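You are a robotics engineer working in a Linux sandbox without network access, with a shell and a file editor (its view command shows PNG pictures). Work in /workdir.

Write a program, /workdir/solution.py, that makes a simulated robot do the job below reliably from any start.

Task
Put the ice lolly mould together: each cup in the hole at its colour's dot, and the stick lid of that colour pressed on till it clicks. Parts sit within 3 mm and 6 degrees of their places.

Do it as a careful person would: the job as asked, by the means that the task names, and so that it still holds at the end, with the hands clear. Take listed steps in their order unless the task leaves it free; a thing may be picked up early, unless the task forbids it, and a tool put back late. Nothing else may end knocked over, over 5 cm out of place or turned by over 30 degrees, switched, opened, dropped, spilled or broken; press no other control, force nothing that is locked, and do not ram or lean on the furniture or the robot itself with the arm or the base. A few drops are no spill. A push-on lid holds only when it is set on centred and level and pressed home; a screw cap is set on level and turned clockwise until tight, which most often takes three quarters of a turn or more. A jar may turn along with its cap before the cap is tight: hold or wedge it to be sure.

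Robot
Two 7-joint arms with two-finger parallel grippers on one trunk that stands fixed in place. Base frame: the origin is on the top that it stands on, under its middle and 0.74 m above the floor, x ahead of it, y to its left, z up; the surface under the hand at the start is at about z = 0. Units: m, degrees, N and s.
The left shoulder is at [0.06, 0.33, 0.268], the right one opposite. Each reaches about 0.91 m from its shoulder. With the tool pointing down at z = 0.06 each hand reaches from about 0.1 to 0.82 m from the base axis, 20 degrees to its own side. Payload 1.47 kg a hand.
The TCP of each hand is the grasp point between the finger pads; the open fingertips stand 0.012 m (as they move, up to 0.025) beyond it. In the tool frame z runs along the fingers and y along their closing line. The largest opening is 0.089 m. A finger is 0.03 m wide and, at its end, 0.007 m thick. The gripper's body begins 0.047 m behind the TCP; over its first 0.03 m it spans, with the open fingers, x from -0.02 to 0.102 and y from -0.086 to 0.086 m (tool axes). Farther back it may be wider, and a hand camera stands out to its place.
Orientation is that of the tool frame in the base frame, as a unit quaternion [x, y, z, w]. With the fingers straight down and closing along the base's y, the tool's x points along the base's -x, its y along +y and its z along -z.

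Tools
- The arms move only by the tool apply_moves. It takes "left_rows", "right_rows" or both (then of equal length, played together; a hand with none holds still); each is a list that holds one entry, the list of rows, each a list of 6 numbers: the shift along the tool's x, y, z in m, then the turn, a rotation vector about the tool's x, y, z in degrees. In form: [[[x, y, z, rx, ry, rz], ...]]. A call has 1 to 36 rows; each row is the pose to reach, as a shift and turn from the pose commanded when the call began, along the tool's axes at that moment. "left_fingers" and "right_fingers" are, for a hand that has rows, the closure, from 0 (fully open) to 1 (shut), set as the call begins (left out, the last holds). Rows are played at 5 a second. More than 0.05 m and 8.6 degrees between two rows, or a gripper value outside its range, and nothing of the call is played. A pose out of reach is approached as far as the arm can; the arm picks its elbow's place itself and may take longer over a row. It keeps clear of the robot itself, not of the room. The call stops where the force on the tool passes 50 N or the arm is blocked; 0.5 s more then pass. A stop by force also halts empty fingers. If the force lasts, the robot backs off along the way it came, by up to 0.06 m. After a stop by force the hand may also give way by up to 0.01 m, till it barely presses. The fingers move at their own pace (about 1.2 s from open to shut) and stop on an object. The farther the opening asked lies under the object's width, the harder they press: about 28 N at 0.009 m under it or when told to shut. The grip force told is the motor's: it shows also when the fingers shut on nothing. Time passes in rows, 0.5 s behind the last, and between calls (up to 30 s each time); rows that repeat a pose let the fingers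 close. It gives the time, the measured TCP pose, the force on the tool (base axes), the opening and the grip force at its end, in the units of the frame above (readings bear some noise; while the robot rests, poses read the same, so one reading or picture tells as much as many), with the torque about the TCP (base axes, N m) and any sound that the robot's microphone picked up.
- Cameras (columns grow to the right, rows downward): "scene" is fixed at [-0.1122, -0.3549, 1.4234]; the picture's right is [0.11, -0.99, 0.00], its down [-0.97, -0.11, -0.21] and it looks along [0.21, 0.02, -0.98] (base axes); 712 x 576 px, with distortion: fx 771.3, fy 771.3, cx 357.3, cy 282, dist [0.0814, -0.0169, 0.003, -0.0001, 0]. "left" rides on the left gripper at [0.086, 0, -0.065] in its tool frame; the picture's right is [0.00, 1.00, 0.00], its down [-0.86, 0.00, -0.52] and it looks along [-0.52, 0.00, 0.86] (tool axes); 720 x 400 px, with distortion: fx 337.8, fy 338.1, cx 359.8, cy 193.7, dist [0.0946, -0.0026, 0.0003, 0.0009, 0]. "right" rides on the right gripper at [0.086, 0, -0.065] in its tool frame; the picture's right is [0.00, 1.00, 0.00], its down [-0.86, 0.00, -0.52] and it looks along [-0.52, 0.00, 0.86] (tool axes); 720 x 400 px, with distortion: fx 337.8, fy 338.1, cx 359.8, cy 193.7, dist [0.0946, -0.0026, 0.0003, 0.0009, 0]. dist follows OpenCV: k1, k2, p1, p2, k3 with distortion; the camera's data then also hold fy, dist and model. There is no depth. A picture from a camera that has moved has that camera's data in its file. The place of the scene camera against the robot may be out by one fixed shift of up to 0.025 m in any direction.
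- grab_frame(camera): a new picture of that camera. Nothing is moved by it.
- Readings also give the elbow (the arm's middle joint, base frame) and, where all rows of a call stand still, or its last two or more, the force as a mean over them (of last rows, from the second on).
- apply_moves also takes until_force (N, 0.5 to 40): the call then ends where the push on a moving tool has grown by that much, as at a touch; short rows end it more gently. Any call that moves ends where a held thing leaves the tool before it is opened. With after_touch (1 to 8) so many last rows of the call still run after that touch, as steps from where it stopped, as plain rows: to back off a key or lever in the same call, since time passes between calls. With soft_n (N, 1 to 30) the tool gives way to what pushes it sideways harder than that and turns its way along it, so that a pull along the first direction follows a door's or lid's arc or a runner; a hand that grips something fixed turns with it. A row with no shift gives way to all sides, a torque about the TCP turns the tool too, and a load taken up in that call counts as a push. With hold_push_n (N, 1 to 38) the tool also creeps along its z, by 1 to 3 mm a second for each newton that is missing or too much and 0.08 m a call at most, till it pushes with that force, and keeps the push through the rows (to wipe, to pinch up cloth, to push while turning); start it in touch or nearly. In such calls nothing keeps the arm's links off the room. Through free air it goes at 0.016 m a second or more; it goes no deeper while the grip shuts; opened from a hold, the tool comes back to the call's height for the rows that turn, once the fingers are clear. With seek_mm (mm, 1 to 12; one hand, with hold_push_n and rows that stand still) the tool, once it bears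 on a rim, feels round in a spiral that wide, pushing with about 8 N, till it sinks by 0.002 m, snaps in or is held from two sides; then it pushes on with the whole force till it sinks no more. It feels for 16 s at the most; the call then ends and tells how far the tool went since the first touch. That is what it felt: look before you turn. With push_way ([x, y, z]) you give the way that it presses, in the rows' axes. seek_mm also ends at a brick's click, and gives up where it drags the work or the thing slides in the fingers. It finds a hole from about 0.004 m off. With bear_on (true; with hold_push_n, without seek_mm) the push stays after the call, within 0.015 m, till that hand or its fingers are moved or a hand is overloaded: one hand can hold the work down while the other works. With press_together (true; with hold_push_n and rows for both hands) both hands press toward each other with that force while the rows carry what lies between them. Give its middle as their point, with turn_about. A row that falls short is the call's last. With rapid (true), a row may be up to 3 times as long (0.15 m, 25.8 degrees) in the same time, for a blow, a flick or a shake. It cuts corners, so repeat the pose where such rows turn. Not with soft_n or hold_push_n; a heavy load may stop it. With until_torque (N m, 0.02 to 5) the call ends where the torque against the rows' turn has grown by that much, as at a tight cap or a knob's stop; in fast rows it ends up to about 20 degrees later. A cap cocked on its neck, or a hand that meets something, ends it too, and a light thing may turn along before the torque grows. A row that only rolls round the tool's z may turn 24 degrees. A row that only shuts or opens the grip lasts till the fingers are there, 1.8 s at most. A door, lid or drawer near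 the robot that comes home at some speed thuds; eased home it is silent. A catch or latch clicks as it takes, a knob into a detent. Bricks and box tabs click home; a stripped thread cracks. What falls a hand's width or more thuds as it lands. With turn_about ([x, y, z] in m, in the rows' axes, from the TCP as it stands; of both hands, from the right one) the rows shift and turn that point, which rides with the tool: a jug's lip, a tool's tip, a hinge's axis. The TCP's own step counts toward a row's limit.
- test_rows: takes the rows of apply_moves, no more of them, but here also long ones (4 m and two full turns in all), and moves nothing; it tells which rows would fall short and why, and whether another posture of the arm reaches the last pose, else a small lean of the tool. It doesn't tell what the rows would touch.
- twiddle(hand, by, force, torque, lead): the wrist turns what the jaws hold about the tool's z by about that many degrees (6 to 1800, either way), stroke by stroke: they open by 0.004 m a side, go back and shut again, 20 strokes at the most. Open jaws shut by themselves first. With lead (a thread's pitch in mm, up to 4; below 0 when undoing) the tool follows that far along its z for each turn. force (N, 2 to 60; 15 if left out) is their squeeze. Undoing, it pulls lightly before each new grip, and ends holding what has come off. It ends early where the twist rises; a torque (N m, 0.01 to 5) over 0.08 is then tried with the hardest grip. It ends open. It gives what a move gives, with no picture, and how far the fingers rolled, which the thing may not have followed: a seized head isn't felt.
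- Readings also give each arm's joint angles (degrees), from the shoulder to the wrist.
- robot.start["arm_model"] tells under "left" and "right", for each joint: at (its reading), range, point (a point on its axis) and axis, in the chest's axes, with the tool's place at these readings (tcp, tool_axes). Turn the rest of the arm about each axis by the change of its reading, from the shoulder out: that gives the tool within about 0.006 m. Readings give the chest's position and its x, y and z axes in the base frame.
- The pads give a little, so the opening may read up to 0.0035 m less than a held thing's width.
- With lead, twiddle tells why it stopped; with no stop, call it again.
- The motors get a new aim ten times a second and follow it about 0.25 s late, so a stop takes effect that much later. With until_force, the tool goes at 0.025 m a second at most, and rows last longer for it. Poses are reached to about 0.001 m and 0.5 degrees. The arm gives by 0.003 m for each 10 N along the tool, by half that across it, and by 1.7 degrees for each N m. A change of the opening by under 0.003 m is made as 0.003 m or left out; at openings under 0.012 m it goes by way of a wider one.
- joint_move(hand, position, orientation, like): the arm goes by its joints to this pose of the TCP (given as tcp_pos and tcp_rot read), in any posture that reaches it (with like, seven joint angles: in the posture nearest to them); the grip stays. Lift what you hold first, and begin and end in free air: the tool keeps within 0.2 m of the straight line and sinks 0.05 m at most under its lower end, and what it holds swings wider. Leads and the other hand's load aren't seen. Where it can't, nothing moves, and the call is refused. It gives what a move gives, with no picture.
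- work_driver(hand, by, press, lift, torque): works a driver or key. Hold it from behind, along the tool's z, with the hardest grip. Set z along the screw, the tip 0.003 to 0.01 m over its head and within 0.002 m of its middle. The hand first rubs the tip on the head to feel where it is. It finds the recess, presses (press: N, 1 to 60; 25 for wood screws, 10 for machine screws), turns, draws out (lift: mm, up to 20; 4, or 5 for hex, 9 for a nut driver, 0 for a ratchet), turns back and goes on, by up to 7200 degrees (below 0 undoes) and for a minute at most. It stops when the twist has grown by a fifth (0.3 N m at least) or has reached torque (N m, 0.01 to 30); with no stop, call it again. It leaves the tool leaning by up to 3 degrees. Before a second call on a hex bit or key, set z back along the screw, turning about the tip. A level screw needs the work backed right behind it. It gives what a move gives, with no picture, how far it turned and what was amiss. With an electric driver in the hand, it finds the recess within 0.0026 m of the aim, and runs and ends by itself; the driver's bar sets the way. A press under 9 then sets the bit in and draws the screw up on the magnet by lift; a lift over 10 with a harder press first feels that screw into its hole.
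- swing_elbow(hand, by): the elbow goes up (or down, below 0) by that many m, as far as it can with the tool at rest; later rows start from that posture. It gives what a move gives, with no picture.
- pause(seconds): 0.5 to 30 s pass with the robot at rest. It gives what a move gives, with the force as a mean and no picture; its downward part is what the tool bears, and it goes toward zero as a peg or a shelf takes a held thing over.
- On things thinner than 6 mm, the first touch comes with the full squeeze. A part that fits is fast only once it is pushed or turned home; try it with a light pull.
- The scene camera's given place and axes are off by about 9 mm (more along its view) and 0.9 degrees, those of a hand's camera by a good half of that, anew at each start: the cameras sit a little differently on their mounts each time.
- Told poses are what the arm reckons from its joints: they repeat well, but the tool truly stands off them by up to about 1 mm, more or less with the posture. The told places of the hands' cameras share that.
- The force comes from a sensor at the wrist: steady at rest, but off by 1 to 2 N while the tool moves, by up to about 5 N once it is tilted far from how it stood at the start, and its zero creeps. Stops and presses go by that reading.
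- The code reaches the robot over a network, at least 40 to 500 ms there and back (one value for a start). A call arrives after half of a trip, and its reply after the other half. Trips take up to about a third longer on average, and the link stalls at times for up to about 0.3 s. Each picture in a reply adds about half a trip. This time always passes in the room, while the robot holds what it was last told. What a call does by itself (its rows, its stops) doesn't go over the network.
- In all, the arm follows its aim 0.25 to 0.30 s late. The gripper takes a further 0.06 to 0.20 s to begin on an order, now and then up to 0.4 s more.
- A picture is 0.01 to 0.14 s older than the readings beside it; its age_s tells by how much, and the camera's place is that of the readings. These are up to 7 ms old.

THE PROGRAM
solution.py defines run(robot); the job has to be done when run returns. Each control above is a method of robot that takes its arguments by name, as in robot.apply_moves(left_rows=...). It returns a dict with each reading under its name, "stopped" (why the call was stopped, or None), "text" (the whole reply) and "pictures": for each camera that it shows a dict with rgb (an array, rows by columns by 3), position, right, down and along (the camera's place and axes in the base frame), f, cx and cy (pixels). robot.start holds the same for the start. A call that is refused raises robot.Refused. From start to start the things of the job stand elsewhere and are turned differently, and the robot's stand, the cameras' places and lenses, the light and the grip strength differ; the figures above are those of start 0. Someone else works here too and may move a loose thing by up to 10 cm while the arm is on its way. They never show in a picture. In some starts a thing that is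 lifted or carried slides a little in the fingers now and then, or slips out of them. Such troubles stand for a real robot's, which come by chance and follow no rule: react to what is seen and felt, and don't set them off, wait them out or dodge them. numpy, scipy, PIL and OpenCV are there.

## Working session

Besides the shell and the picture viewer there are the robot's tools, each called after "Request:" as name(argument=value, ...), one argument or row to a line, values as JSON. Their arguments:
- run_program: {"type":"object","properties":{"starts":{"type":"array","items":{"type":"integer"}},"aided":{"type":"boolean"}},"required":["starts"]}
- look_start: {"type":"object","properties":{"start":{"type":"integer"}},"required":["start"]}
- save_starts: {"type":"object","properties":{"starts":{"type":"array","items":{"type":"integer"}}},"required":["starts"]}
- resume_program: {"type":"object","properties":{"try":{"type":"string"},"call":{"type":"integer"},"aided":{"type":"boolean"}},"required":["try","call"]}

Start 0 reads:
time_s: 0.0
left_tcp_pos: [0.5127, -0.0304, 0.2626]
left_tcp_rot: [0.0, 1.0, 0.0, 0.0]
left_contact_force: [0.0, 0.0, 0.0]
left_moment: [0.0, 0.0, 0.0]
left_width: 0.0889
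left_grasp_force: 0.0
left_joint angles: [24.8, 21.2, 17.1, 84.7, -6.4, 75.1, -137.4]
left_elbow: [0.192, 0.2521, 0.5229]
right_tcp_pos: [0.0685, -0.7308, 0.3708]
right_tcp_rot: [-0.001, 1.0, 0.0, -0.001]
right_contact_force: [0.0, 0.0, 0.0]
right_moment: [0.0, 0.0, 0.0]
right_width: 0.0889
right_grasp_force: 0.2
right_joint angles: [-79.3, -14.6, -8.0, 108.6, -2.1, 85.9, 93.0]
right_elbow: [0.0479, -0.3079, 0.565]
chest position: [-0.0, 0.0, 0.2682]
chest axes: [[1.0, -0.0002, 0.0], [0.0002, 1.0, 0.0], [0.0, 0.0, 1.0]]
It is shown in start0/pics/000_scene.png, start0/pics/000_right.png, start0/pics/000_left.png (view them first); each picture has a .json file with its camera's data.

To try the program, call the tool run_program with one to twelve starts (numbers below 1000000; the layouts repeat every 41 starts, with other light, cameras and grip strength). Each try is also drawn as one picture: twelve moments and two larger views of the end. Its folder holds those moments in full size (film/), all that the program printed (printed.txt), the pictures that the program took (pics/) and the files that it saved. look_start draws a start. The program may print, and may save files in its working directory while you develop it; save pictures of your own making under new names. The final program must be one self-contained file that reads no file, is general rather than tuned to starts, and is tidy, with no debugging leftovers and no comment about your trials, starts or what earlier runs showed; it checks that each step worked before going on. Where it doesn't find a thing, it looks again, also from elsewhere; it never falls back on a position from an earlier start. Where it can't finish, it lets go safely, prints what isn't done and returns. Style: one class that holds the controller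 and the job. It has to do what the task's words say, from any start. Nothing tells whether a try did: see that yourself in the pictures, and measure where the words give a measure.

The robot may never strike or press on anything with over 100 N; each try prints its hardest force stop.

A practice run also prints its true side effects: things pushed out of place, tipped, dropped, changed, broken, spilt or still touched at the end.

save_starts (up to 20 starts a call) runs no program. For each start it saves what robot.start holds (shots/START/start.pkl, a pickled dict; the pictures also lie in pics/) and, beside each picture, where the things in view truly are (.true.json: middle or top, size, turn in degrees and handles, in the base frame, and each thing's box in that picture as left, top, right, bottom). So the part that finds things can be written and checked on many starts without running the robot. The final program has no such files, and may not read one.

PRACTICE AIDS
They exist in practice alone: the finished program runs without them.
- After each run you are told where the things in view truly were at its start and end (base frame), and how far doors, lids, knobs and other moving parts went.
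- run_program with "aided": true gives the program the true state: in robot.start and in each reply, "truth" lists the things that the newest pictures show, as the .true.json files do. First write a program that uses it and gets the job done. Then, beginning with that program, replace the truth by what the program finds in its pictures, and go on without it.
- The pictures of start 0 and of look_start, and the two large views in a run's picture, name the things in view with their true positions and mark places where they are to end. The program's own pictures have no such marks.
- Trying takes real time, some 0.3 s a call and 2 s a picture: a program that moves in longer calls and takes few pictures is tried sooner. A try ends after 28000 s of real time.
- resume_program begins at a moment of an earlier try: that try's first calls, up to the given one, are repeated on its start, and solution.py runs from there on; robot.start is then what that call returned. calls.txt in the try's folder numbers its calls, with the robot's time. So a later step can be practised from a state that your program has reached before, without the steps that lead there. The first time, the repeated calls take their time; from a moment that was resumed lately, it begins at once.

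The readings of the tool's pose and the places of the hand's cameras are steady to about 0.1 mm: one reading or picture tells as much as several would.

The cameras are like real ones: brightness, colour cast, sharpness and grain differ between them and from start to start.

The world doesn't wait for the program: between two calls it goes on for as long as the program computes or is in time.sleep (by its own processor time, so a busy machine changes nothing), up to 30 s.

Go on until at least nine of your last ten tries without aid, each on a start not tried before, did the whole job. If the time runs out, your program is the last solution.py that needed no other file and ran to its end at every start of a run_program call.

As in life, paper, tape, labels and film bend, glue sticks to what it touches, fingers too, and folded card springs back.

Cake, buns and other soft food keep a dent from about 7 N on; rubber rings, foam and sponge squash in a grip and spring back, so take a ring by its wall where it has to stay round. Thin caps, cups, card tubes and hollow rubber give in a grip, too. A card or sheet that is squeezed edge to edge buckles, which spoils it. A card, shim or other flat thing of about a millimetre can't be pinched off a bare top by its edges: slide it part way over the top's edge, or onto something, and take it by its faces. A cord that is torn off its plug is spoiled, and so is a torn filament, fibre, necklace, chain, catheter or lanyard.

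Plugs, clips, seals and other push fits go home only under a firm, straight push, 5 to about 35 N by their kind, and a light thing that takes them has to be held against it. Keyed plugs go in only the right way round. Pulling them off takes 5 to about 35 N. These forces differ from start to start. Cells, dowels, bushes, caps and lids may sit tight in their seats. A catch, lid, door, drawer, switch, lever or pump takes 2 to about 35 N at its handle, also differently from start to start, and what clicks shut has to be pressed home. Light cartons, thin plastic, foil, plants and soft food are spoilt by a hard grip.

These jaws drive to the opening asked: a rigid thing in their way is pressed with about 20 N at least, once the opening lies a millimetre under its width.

```bash
cd /workdir; ls -laR . | head -50; cat start0/pics/*.json; nproc; free -g; python3 -c "import cv2, numpy, scipy; print(cv2.__version__, numpy.__version__, scipy.__version__)"; pip list 2>/dev/null
```

```text
.:
total 16
drwxr-xr-x  4 agent agent 4096 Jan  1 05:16 .
drwxr-xr-x 22 root  root  4096 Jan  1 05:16 ..
drwxr-xr-x  2 agent agent 4096 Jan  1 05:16 pics
drwxr-xr-x  3 agent agent 4096 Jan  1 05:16 start0

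./pics:
total 8
drwxr-xr-x 2 agent agent 4096 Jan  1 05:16 .
drwxr-xr-x 4 agent agent 4096 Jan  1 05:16 ..

./start0:
total 12
drwxr-xr-x 3 agent agent 4096 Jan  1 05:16 .
drwxr-xr-x 4 agent agent 4096 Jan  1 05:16 ..
drwxr-xr-x 2 agent agent 4096 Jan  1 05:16 pics

./start0/pics:
total 1428
drwxr-xr-x 2 agent agent   4096 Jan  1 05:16 .
drwxr-xr-x 3 agent agent   4096 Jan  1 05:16 ..
-rw-r--r-- 1 agent agent    273 Jan  1  1970 000_left.json
-rw-r--r-- 1 agent agent 393100 Jan  1  1970 000_left.png
-rw-r--r-- 1 agent agent    276 Jan  1  1970 000_right.json
-rw-r--r-- 1 agent agent 396522 Jan  1  1970 000_right.png
-rw-r--r-- 1 agent agent    276 Jan  1  1970 000_scene.json
-rw-r--r-- 1 agent agent 649648 Jan  1  1970 000_scene.png
{"position": [0.4261, -0.0308, 0.3268], "right": [-0.0013, 1.0, -0.0002], "down": [0.8554, 0.0012, 0.518], "along": [0.518, 0.0005, -0.8554], "f": 337.8, "cx": 359.8, "cy": 193.7, "fy": 338.1, "dist": [0.0946, -0.0026, 0.0003, 0.0009, 0], "model": "radial", "age_s": 0.106}{"position": [-0.0175, -0.7308, 0.4367], "right": [-0.0027, 1.0, -0.0001], "down": [0.8562, 0.0024, 0.5165], "along": [0.5165, 0.0014, -0.8562], "f": 337.8, "cx": 359.8, "cy": 193.7, "fy": 338.1, "dist": [0.0946, -0.0026, 0.0003, 0.0009, 0], "model": "radial", "age_s": 0.103}{"position": [-0.1122, -0.3549, 1.4234], "right": [0.1092, -0.994, 0.0], "down": [-0.9713, -0.1067, -0.2126], "along": [0.2113, 0.0232, -0.9771], "f": 771.3, "cx": 357.3, "cy": 282.0, "fy": 771.3, "dist": [0.0814, -0.0169, 0.003, -0.0001, 0], "model": "radial", "age_s": 0.11}2
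               total        used        free      shared  buff/cache   available
Mem:               3           0           3           0           0           3
Swap:              0           0           0
4.12.0 2.3.5 1.16.1
```

View /workdir/start0/pics/000_scene.png

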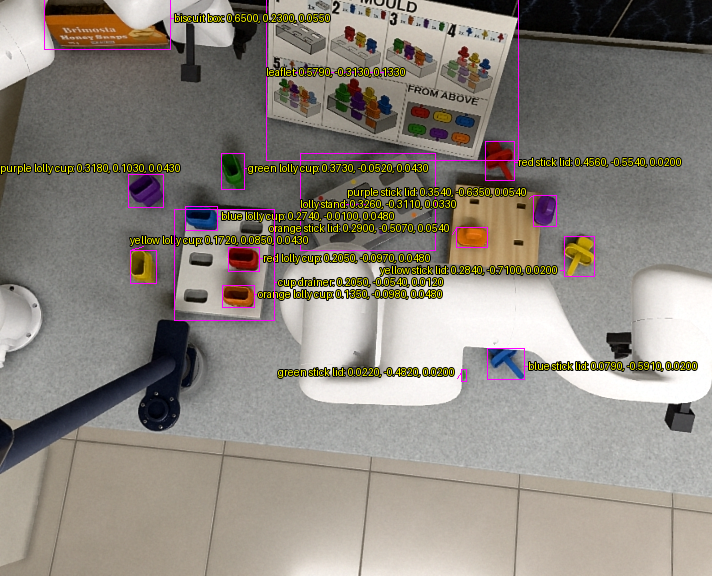

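View /workdir/start0/pics/000_left.png

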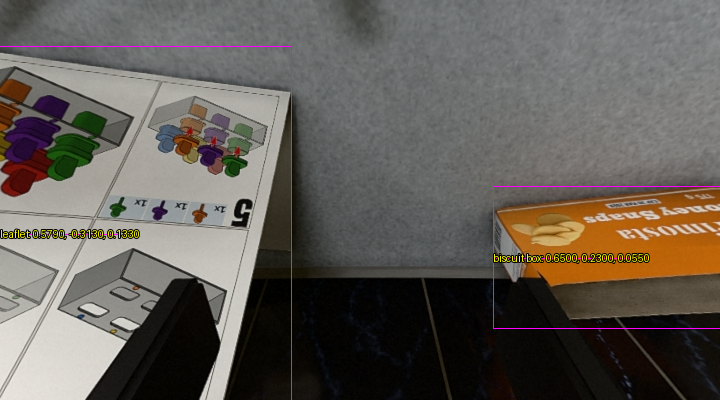

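View /workdir/start0/pics/000_right.png

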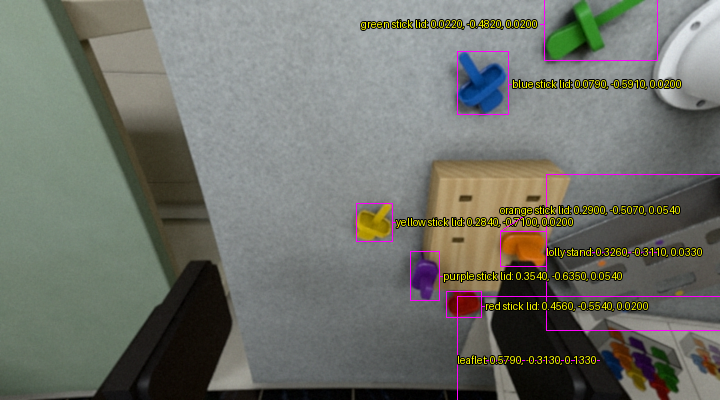

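Request:
save_starts(
  starts=[0,1,2,3,4,5,6,7,8,9,10,11,12,13,14,15,16,17,18,19],
)

```text
shots/0: start.pkl, pics/000_scene.true.json, pics/000_right.true.json, pics/000_left.true.json
shots/1: start.pkl, pics/000_scene.true.json, pics/000_right.true.json, pics/000_left.true.json
shots/2: start.pkl, pics/000_scene.true.json, pics/000_right.true.json, pics/000_left.true.json
shots/3: start.pkl, pics/000_scene.true.json, pics/000_right.true.json, pics/000_left.true.json
shots/4: start.pkl, pics/000_scene.true.json, pics/000_right.true.json, pics/000_left.true.json
shots/5: start.pkl, pics/000_scene.true.json, pics/000_right.true.json, pics/000_left.true.json
shots/6: start.pkl, pics/000_scene.true.json, pics/000_right.true.json, pics/000_left.true.json
shots/7: start.pkl, pics/000_scene.true.json, pics/000_right.true.json, pics/000_left.true.json
shots/8: start.pkl, pics/000_scene.true.json, pics/000_right.true.json, pics/000_left.true.json
shots/9: start.pkl, pics/000_scene.true.json, pics/000_right.true.json, pics/000_left.true.json
shots/10: start.pkl, pics/000_scene.true.json, pics/000_right.true.json, pics/000_left.true.json
shots/11: start.pkl, pics/000_scene.true.json, pics/000_right.true.json, pics/000_left.true.json
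shots/12: start.pkl, pics/000_scene.true.json, pics/000_right.true.json, pics/000_left.true.json
shots/13: start.pkl, pics/000_scene.true.json, pics/000_right.true.json, pics/000_left.true.json
shots/14: start.pkl, pics/000_scene.true.json, pics/000_right.true.json, pics/000_left.true.json
shots/15: start.pkl, pics/000_scene.true.json, pics/000_right.true.json, pics/000_left.true.json
shots/16: start.pkl, pics/000_scene.true.json, pics/000_right.true.json, pics/000_left.true.json
shots/17: start.pkl, pics/000_scene.true.json, pics/000_right.true.json, pics/000_left.true.json
shots/18: start.pkl, pics/000_scene.true.json, pics/000_right.true.json, pics/000_left.true.json
shots/19: start.pkl, pics/000_scene.true.json, pics/000_right.true.json, pics/000_left.true.json
```

```bash
cd /workdir; ls -R shots | head -30; cat shots/0/pics/*scene*.true.json
```

```text
shots:
0
1
10
11
12
13
14
15
16
17
18
19
2
3
4
5
6
7
8
9

shots/0:
pics
start.pkl

shots/0/pics:
000_left.json
000_left.png
000_left.true.json
{"time_s": 0.0, "things": [{"name": "lolly stand", "centre": [0.326, -0.311, 0.033], "size": [0.22, 0.12, 0.066], "yaw": -56.0, "tilt": 0, "foot_top_z": [0.0, 0.066], "box": [300, 153, 435, 250]}, {"name": "red lolly cup", "centre": [0.205, -0.097, 0.048], "size": [0.055, 0.034, 0.085], "yaw": -89.0, "tilt": 0, "foot_top_z": [0.005, 0.09], "box": [228, 247, 259, 271]}, {"name": "yellow lolly cup", "centre": [0.172, 0.085, 0.043], "size": [0.055, 0.034, 0.085], "yaw": 8.0, "tilt": 0, "foot_top_z": [0.0, 0.085], "box": [130, 250, 156, 283]}, {"name": "blue lolly cup", "centre": [0.274, -0.01, 0.048], "size": [0.055, 0.034, 0.085], "yaw": -89.0, "tilt": 0, "foot_top_z": [0.005, 0.09], "box": [185, 206, 217, 230]}, {"name": "green lolly cup", "centre": [0.373, -0.052, 0.043], "size":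 [0.055, 0.034, 0.085], "yaw": 28.0, "tilt": 0, "foot_top_z": [0.0, 0.085], "box": [221, 153, 244, 189]}, {"name": "purple lolly cup", "centre": [0.318, 0.103, 0.043], "size": [0.055, 0.034, 0.085], "yaw": 136.0, "tilt": 0, "foot_top_z": [0.0, 0.085], "box": [128, 174, 163, 207]}, {"name": "orange lolly cup", "centre": [0.135, -0.098, 0.048], "size": [0.055, 0.034, 0.085], "yaw": -89.0, "tilt": 0, "foot_top_z": [0.005, 0.09], "box": [222, 285, 254, 307]}, {"name": "red stick lid", "centre": [0.456, -0.554, 0.02], "size": [0.054, 0.034, 0.092], "yaw": 117.0, "tilt": 108, "foot_top_z": [-0.01, 0.049], "box": [485, 141, 514, 180]}, {"name": "yellow stick lid", "centre": [0.284, -0.71, 0.02], "size": [0.054, 0.034, 0.092], "yaw": 66.0, "tilt": 108, "foot_top_z": [-0.01, 0.049], "box": [564, 236, 594, 276]}, {"name": "blue stick lid", "centre": [0.079, -0.591, 0.02], "size": [0.054, 0.034, 0.092], "yaw": 132.0, "tilt": 108, "foot_top_z": [-0.01, 0.049], "box": [487, 348, 524, 379]}, {"name": "green stick lid", "centre": [0.022, -0.482, 0.02], "size": [0.054, 0.034, 0.092], "yaw": -141.0, "tilt": 108, "foot_top_z": [-0.01, 0.049], "box": [461, 369, 466, 381]}, {"name": "purple stick lid", "centre": [0.354, -0.635, 0.054], "size": [0.054, 0.034, 0.092], "yaw": -10.0, "tilt": 3, "foot_top_z": [0.007, 0.101], "box": [533, 195, 556, 226]}, {"name": "orange stick lid", "centre": [0.29, -0.507, 0.054], "size": [0.054, 0.034, 0.092], "yaw": -90.0, "tilt": 0, "foot_top_z": [0.008, 0.1], "box": [456, 227, 487, 247]}, {"name": "leaflet", "centre": [0.579, -0.313, 0.133], "size": [0.42, 0.193, 0.265], "yaw": -96.0, "tilt": 0, "foot_top_z": [0.0, 0.265], "box": [266, -13, 518, 160]}, {"name": "biscuit box", "centre": [0.65, 0.23, 0.055], "size": [0.215, 0.055, 0.11], "yaw": -82.0, "tilt":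 0, "foot_top_z": [0.0, 0.11], "box": [44, -9, 170, 49]}, {"name": "cup drainer", "centre": [0.205, -0.054, 0.012], "size": [0.16, 0.2, 0.024], "yaw": -89.0, "tilt": 0, "foot_top_z": [0.0, 0.024], "box": [174, 209, 274, 320]}]}
```

Request:
save_starts(
  starts=[20,21,22,23,24,25,26,27,28,29,30,31,32,33,34,35,36,37,38,39],
)

```text
shots/20: start.pkl, pics/000_scene.true.json, pics/000_right.true.json, pics/000_left.true.json
shots/21: start.pkl, pics/000_scene.true.json, pics/000_right.true.json, pics/000_left.true.json
shots/22: start.pkl, pics/000_scene.true.json, pics/000_right.true.json, pics/000_left.true.json
shots/23: start.pkl, pics/000_scene.true.json, pics/000_right.true.json, pics/000_left.true.json
shots/24: start.pkl, pics/000_scene.true.json, pics/000_right.true.json, pics/000_left.true.json
shots/25: start.pkl, pics/000_scene.true.json, pics/000_right.true.json, pics/000_left.true.json
shots/26: start.pkl, pics/000_scene.true.json, pics/000_right.true.json, pics/000_left.true.json
shots/27: start.pkl, pics/000_scene.true.json, pics/000_right.true.json, pics/000_left.true.json
shots/28: start.pkl, pics/000_scene.true.json, pics/000_right.true.json, pics/000_left.true.json
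shots/29: start.pkl, pics/000_scene.true.json, pics/000_right.true.json, pics/000_left.true.json
shots/30: start.pkl, pics/000_scene.true.json, pics/000_right.true.json, pics/000_left.true.json
shots/31: start.pkl, pics/000_scene.true.json, pics/000_right.true.json, pics/000_left.true.json
shots/32: start.pkl, pics/000_scene.true.json, pics/000_right.true.json, pics/000_left.true.json
shots/33: start.pkl, pics/000_scene.true.json, pics/000_right.true.json, pics/000_left.true.json
shots/34: start.pkl, pics/000_scene.true.json, pics/000_right.true.json, pics/000_left.true.json
shots/35: start.pkl, pics/000_scene.true.json, pics/000_right.true.json, pics/000_left.true.json
shots/36: start.pkl, pics/000_scene.true.json, pics/000_right.true.json, pics/000_left.true.json
shots/37: start.pkl, pics/000_scene.true.json, pics/000_right.true.json, pics/000_left.true.json
shots/38: start.pkl, pics/000_scene.true.json, pics/000_right.true.json, pics/000_left.true.json
shots/39: start.pkl, pics/000_scene.true.json, pics/000_right.true.json, pics/000_left.true.json
```

```bash
cd /workdir; python3 -c "
import pickle
d=pickle.load(open('shots/0/start.pkl','rb'))
for k,v in d.items():
    if k=='pictures':
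        for c,p in v.items(): print(c,{kk:(vv if kk!='rgb' else vv.shape) for kk,vv in p.items()})
    else: print(k,':',v)
"
python3 -c "
import cv2,numpy as np
for g in range(0,20,6):
    ims=[cv2.imread(f'shots/{i}/pics/000_scene.png') for i in range(g,g+6) if i<20]
    while len(ims)<6: ims.append(ims[0]*0)
    cv2.imwrite(f'pics/m{g}.png',np.vstack([np.hstack(ims[:3]),np.hstack(ims[3:])]))
"
```

```text
stopped : None
text : time_s: 0.0
left_tcp_pos: [0.5127, -0.0304, 0.2626]
left_tcp_rot: [0.0, 1.0, 0.0, 0.0]
left_contact_force: [0.0, 0.0, 0.0]
left_moment: [0.0, 0.0, 0.0]
left_width: 0.0889
left_grasp_force: 0.0
left_joint angles: [24.8, 21.2, 17.1, 84.7, -6.4, 75.1, -137.4]
left_elbow: [0.192, 0.2521, 0.5229]
right_tcp_pos: [0.0685, -0.7308, 0.3708]
right_tcp_rot: [-0.001, 1.0, 0.0, -0.001]
right_contact_force: [0.0, 0.0, 0.0]
right_moment: [0.0, 0.0, 0.0]
right_width: 0.0889
right_grasp_force: 0.2
right_joint angles: [-79.3, -14.6, -8.0, 108.6, -2.1, 85.9, 93.0]
right_elbow: [0.0479, -0.3079, 0.565]
chest position: [-0.0, 0.0, 0.2682]
chest axes: [[1.0, -0.0002, 0.0], [0.0002, 1.0, 0.0], [0.0, 0.0, 1.0]]
time_s : 0.0
left_tcp_pos : [0.5127, -0.0304, 0.2626]
left_tcp_rot : [0.0, 1.0, 0.0, 0.0]
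left_contact_force : [0.0, 0.0, 0.0]
left_moment : [0.0, 0.0, 0.0]
left_width : 0.0889
left_grasp_force : 0.0
left_joint angles : [24.8, 21.2, 17.1, 84.7, -6.4, 75.1, -137.4]
left_elbow : [0.192, 0.2521, 0.5229]
right_tcp_pos : [0.0685, -0.7308, 0.3708]
right_tcp_rot : [-0.001, 1.0, 0.0, -0.001]
right_contact_force : [0.0, 0.0, 0.0]
right_moment : [0.0, 0.0, 0.0]
right_width : 0.0889
right_grasp_force : 0.2
right_joint angles : [-79.3, -14.6, -8.0, 108.6, -2.1, 85.9, 93.0]
right_elbow : [0.0479, -0.3079, 0.565]
chest position : [-0.0, 0.0, 0.2682]
chest axes : [[1.0, -0.0002, 0.0], [0.0002, 1.0, 0.0], [0.0, 0.0, 1.0]]
scene {'position': array([-0.1122, -0.3549,  1.4234]), 'right': array([ 0.1092, -0.994 ,  0.    ]), 'down': array([-0.9713, -0.1067, -0.2126]), 'along': array([ 0.2113,  0.0232, -0.9771]), 'f': 771.3, 'cx': 357.3, 'cy': 282.0, 'fy': 771.3, 'dist': array([ 0.0814, -0.0169,  0.003 , -0.0001,  0.    ]), 'model': 'radial', 'age_s': 0.11, 'rgb': (576, 712, 3)}
right {'position': array([-0.0175, -0.7308,  0.4367]), 'right': array([-2.7e-03,  1.0e+00, -1.0e-04]), 'down': array([0.8562, 0.0024, 0.5165]), 'along': array([ 0.5165,  0.0014, -0.8562]), 'f': 337.8, 'cx': 359.8, 'cy': 193.7, 'fy': 338.1, 'dist': array([ 0.0946, -0.0026,  0.0003,  0.0009,  0.    ]), 'model': 'radial', 'age_s': 0.103, 'rgb': (400, 720, 3)}
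left {'position': array([ 0.4261, -0.0308,  0.3268]), 'right': array([-1.3e-03,  1.0e+00, -2.0e-04]), 'down': array([0.8554, 0.0012, 0.518 ]), 'along': array([ 5.180e-01,  5.000e-04, -8.554e-01]), 'f': 337.8, 'cx': 359.8, 'cy': 193.7, 'fy': 338.1, 'dist': array([ 0.0946, -0.0026,  0.0003,  0.0009,  0.    ]), 'model': 'radial', 'age_s': 0.106, 'rgb': (400, 720, 3)}
arm_model : {'left': {'at': [24.85, 21.19, 17.14, 84.67, -6.36, 75.06, -137.44], 'range': [[-175.0, 175.0], [-116.0, 118.0], [-175.0, 175.0], [-3.0, 181.0], [-175.0, 175.0], [-95.0, 178.0], [-175.0, 175.0]], 'point': [[0.06, 0.33, 0.0], [0.06, 0.33, 0.0], [0.1561, 0.2855, 0.2732], [0.1921, 0.2518, 0.2551], [0.4564, 0.021, 0.2414], [0.4564, 0.021, 0.2414], [0.5124, -0.0304, 0.1445]], 'axis': [[0.0, 0.0, -1.0], [0.4202, 0.9074, 0.0], [-0.328, 0.1519, -0.9324], [0.6509, 0.7517, -0.1065], [-0.7122, 0.6531, 0.2573], [0.676, 0.7369, 0.0005], [-0.0008, 0.0, 1.0]], 'slides': [False, False, False, False, False, False, False], 'tcp': [0.5126, -0.0304, -0.0053], 'tool_axes': [[-1.0, -0.0005, -0.0008], [-0.0005, 1.0, 0.0], [0.0008, 0.0, -1.0]]}, 'right': {'at': [-79.25, -14.64, -7.99, 108.6, -2.09, 85.92, 93.05], 'range': [[-175.0, 175.0], [-116.0, 118.0], [-175.0, 175.0], [-3.0, 181.0], [-175.0, 175.0], [-95.0, 178.0], [-175.0, 175.0]], 'point': [[0.06, -0.33, 0.0], [0.06, -0.33, 0.0], [0.0462, -0.2572, 0.2835], [0.0484, -0.308, 0.2967], [0.0648, -0.6548, 0.3495], [0.0648, -0.6548, 0.3495], [0.0688, -0.7307, 0.2525]], 'axis': [[0.0, 0.0, 1.0], [0.9825, 0.1865, 0.0], [-0.0471, 0.2484, 0.9675], [0.998, 0.0525, 0.0352], [0.0549, -0.9959, -0.0713], [0.9985, 0.0551, -0.0012], [-0.0012, 0.0001, -1.0]], 'slides': [False, False, False, False, False, False, False], 'tcp': [0.0687, -0.7306, 0.1027], 'tool_axes': [[-1.0, -0.0019, 0.0012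], [-0.0019, 1.0, 0.0001], [-0.0012, 0.0001, -1.0]]}}
```

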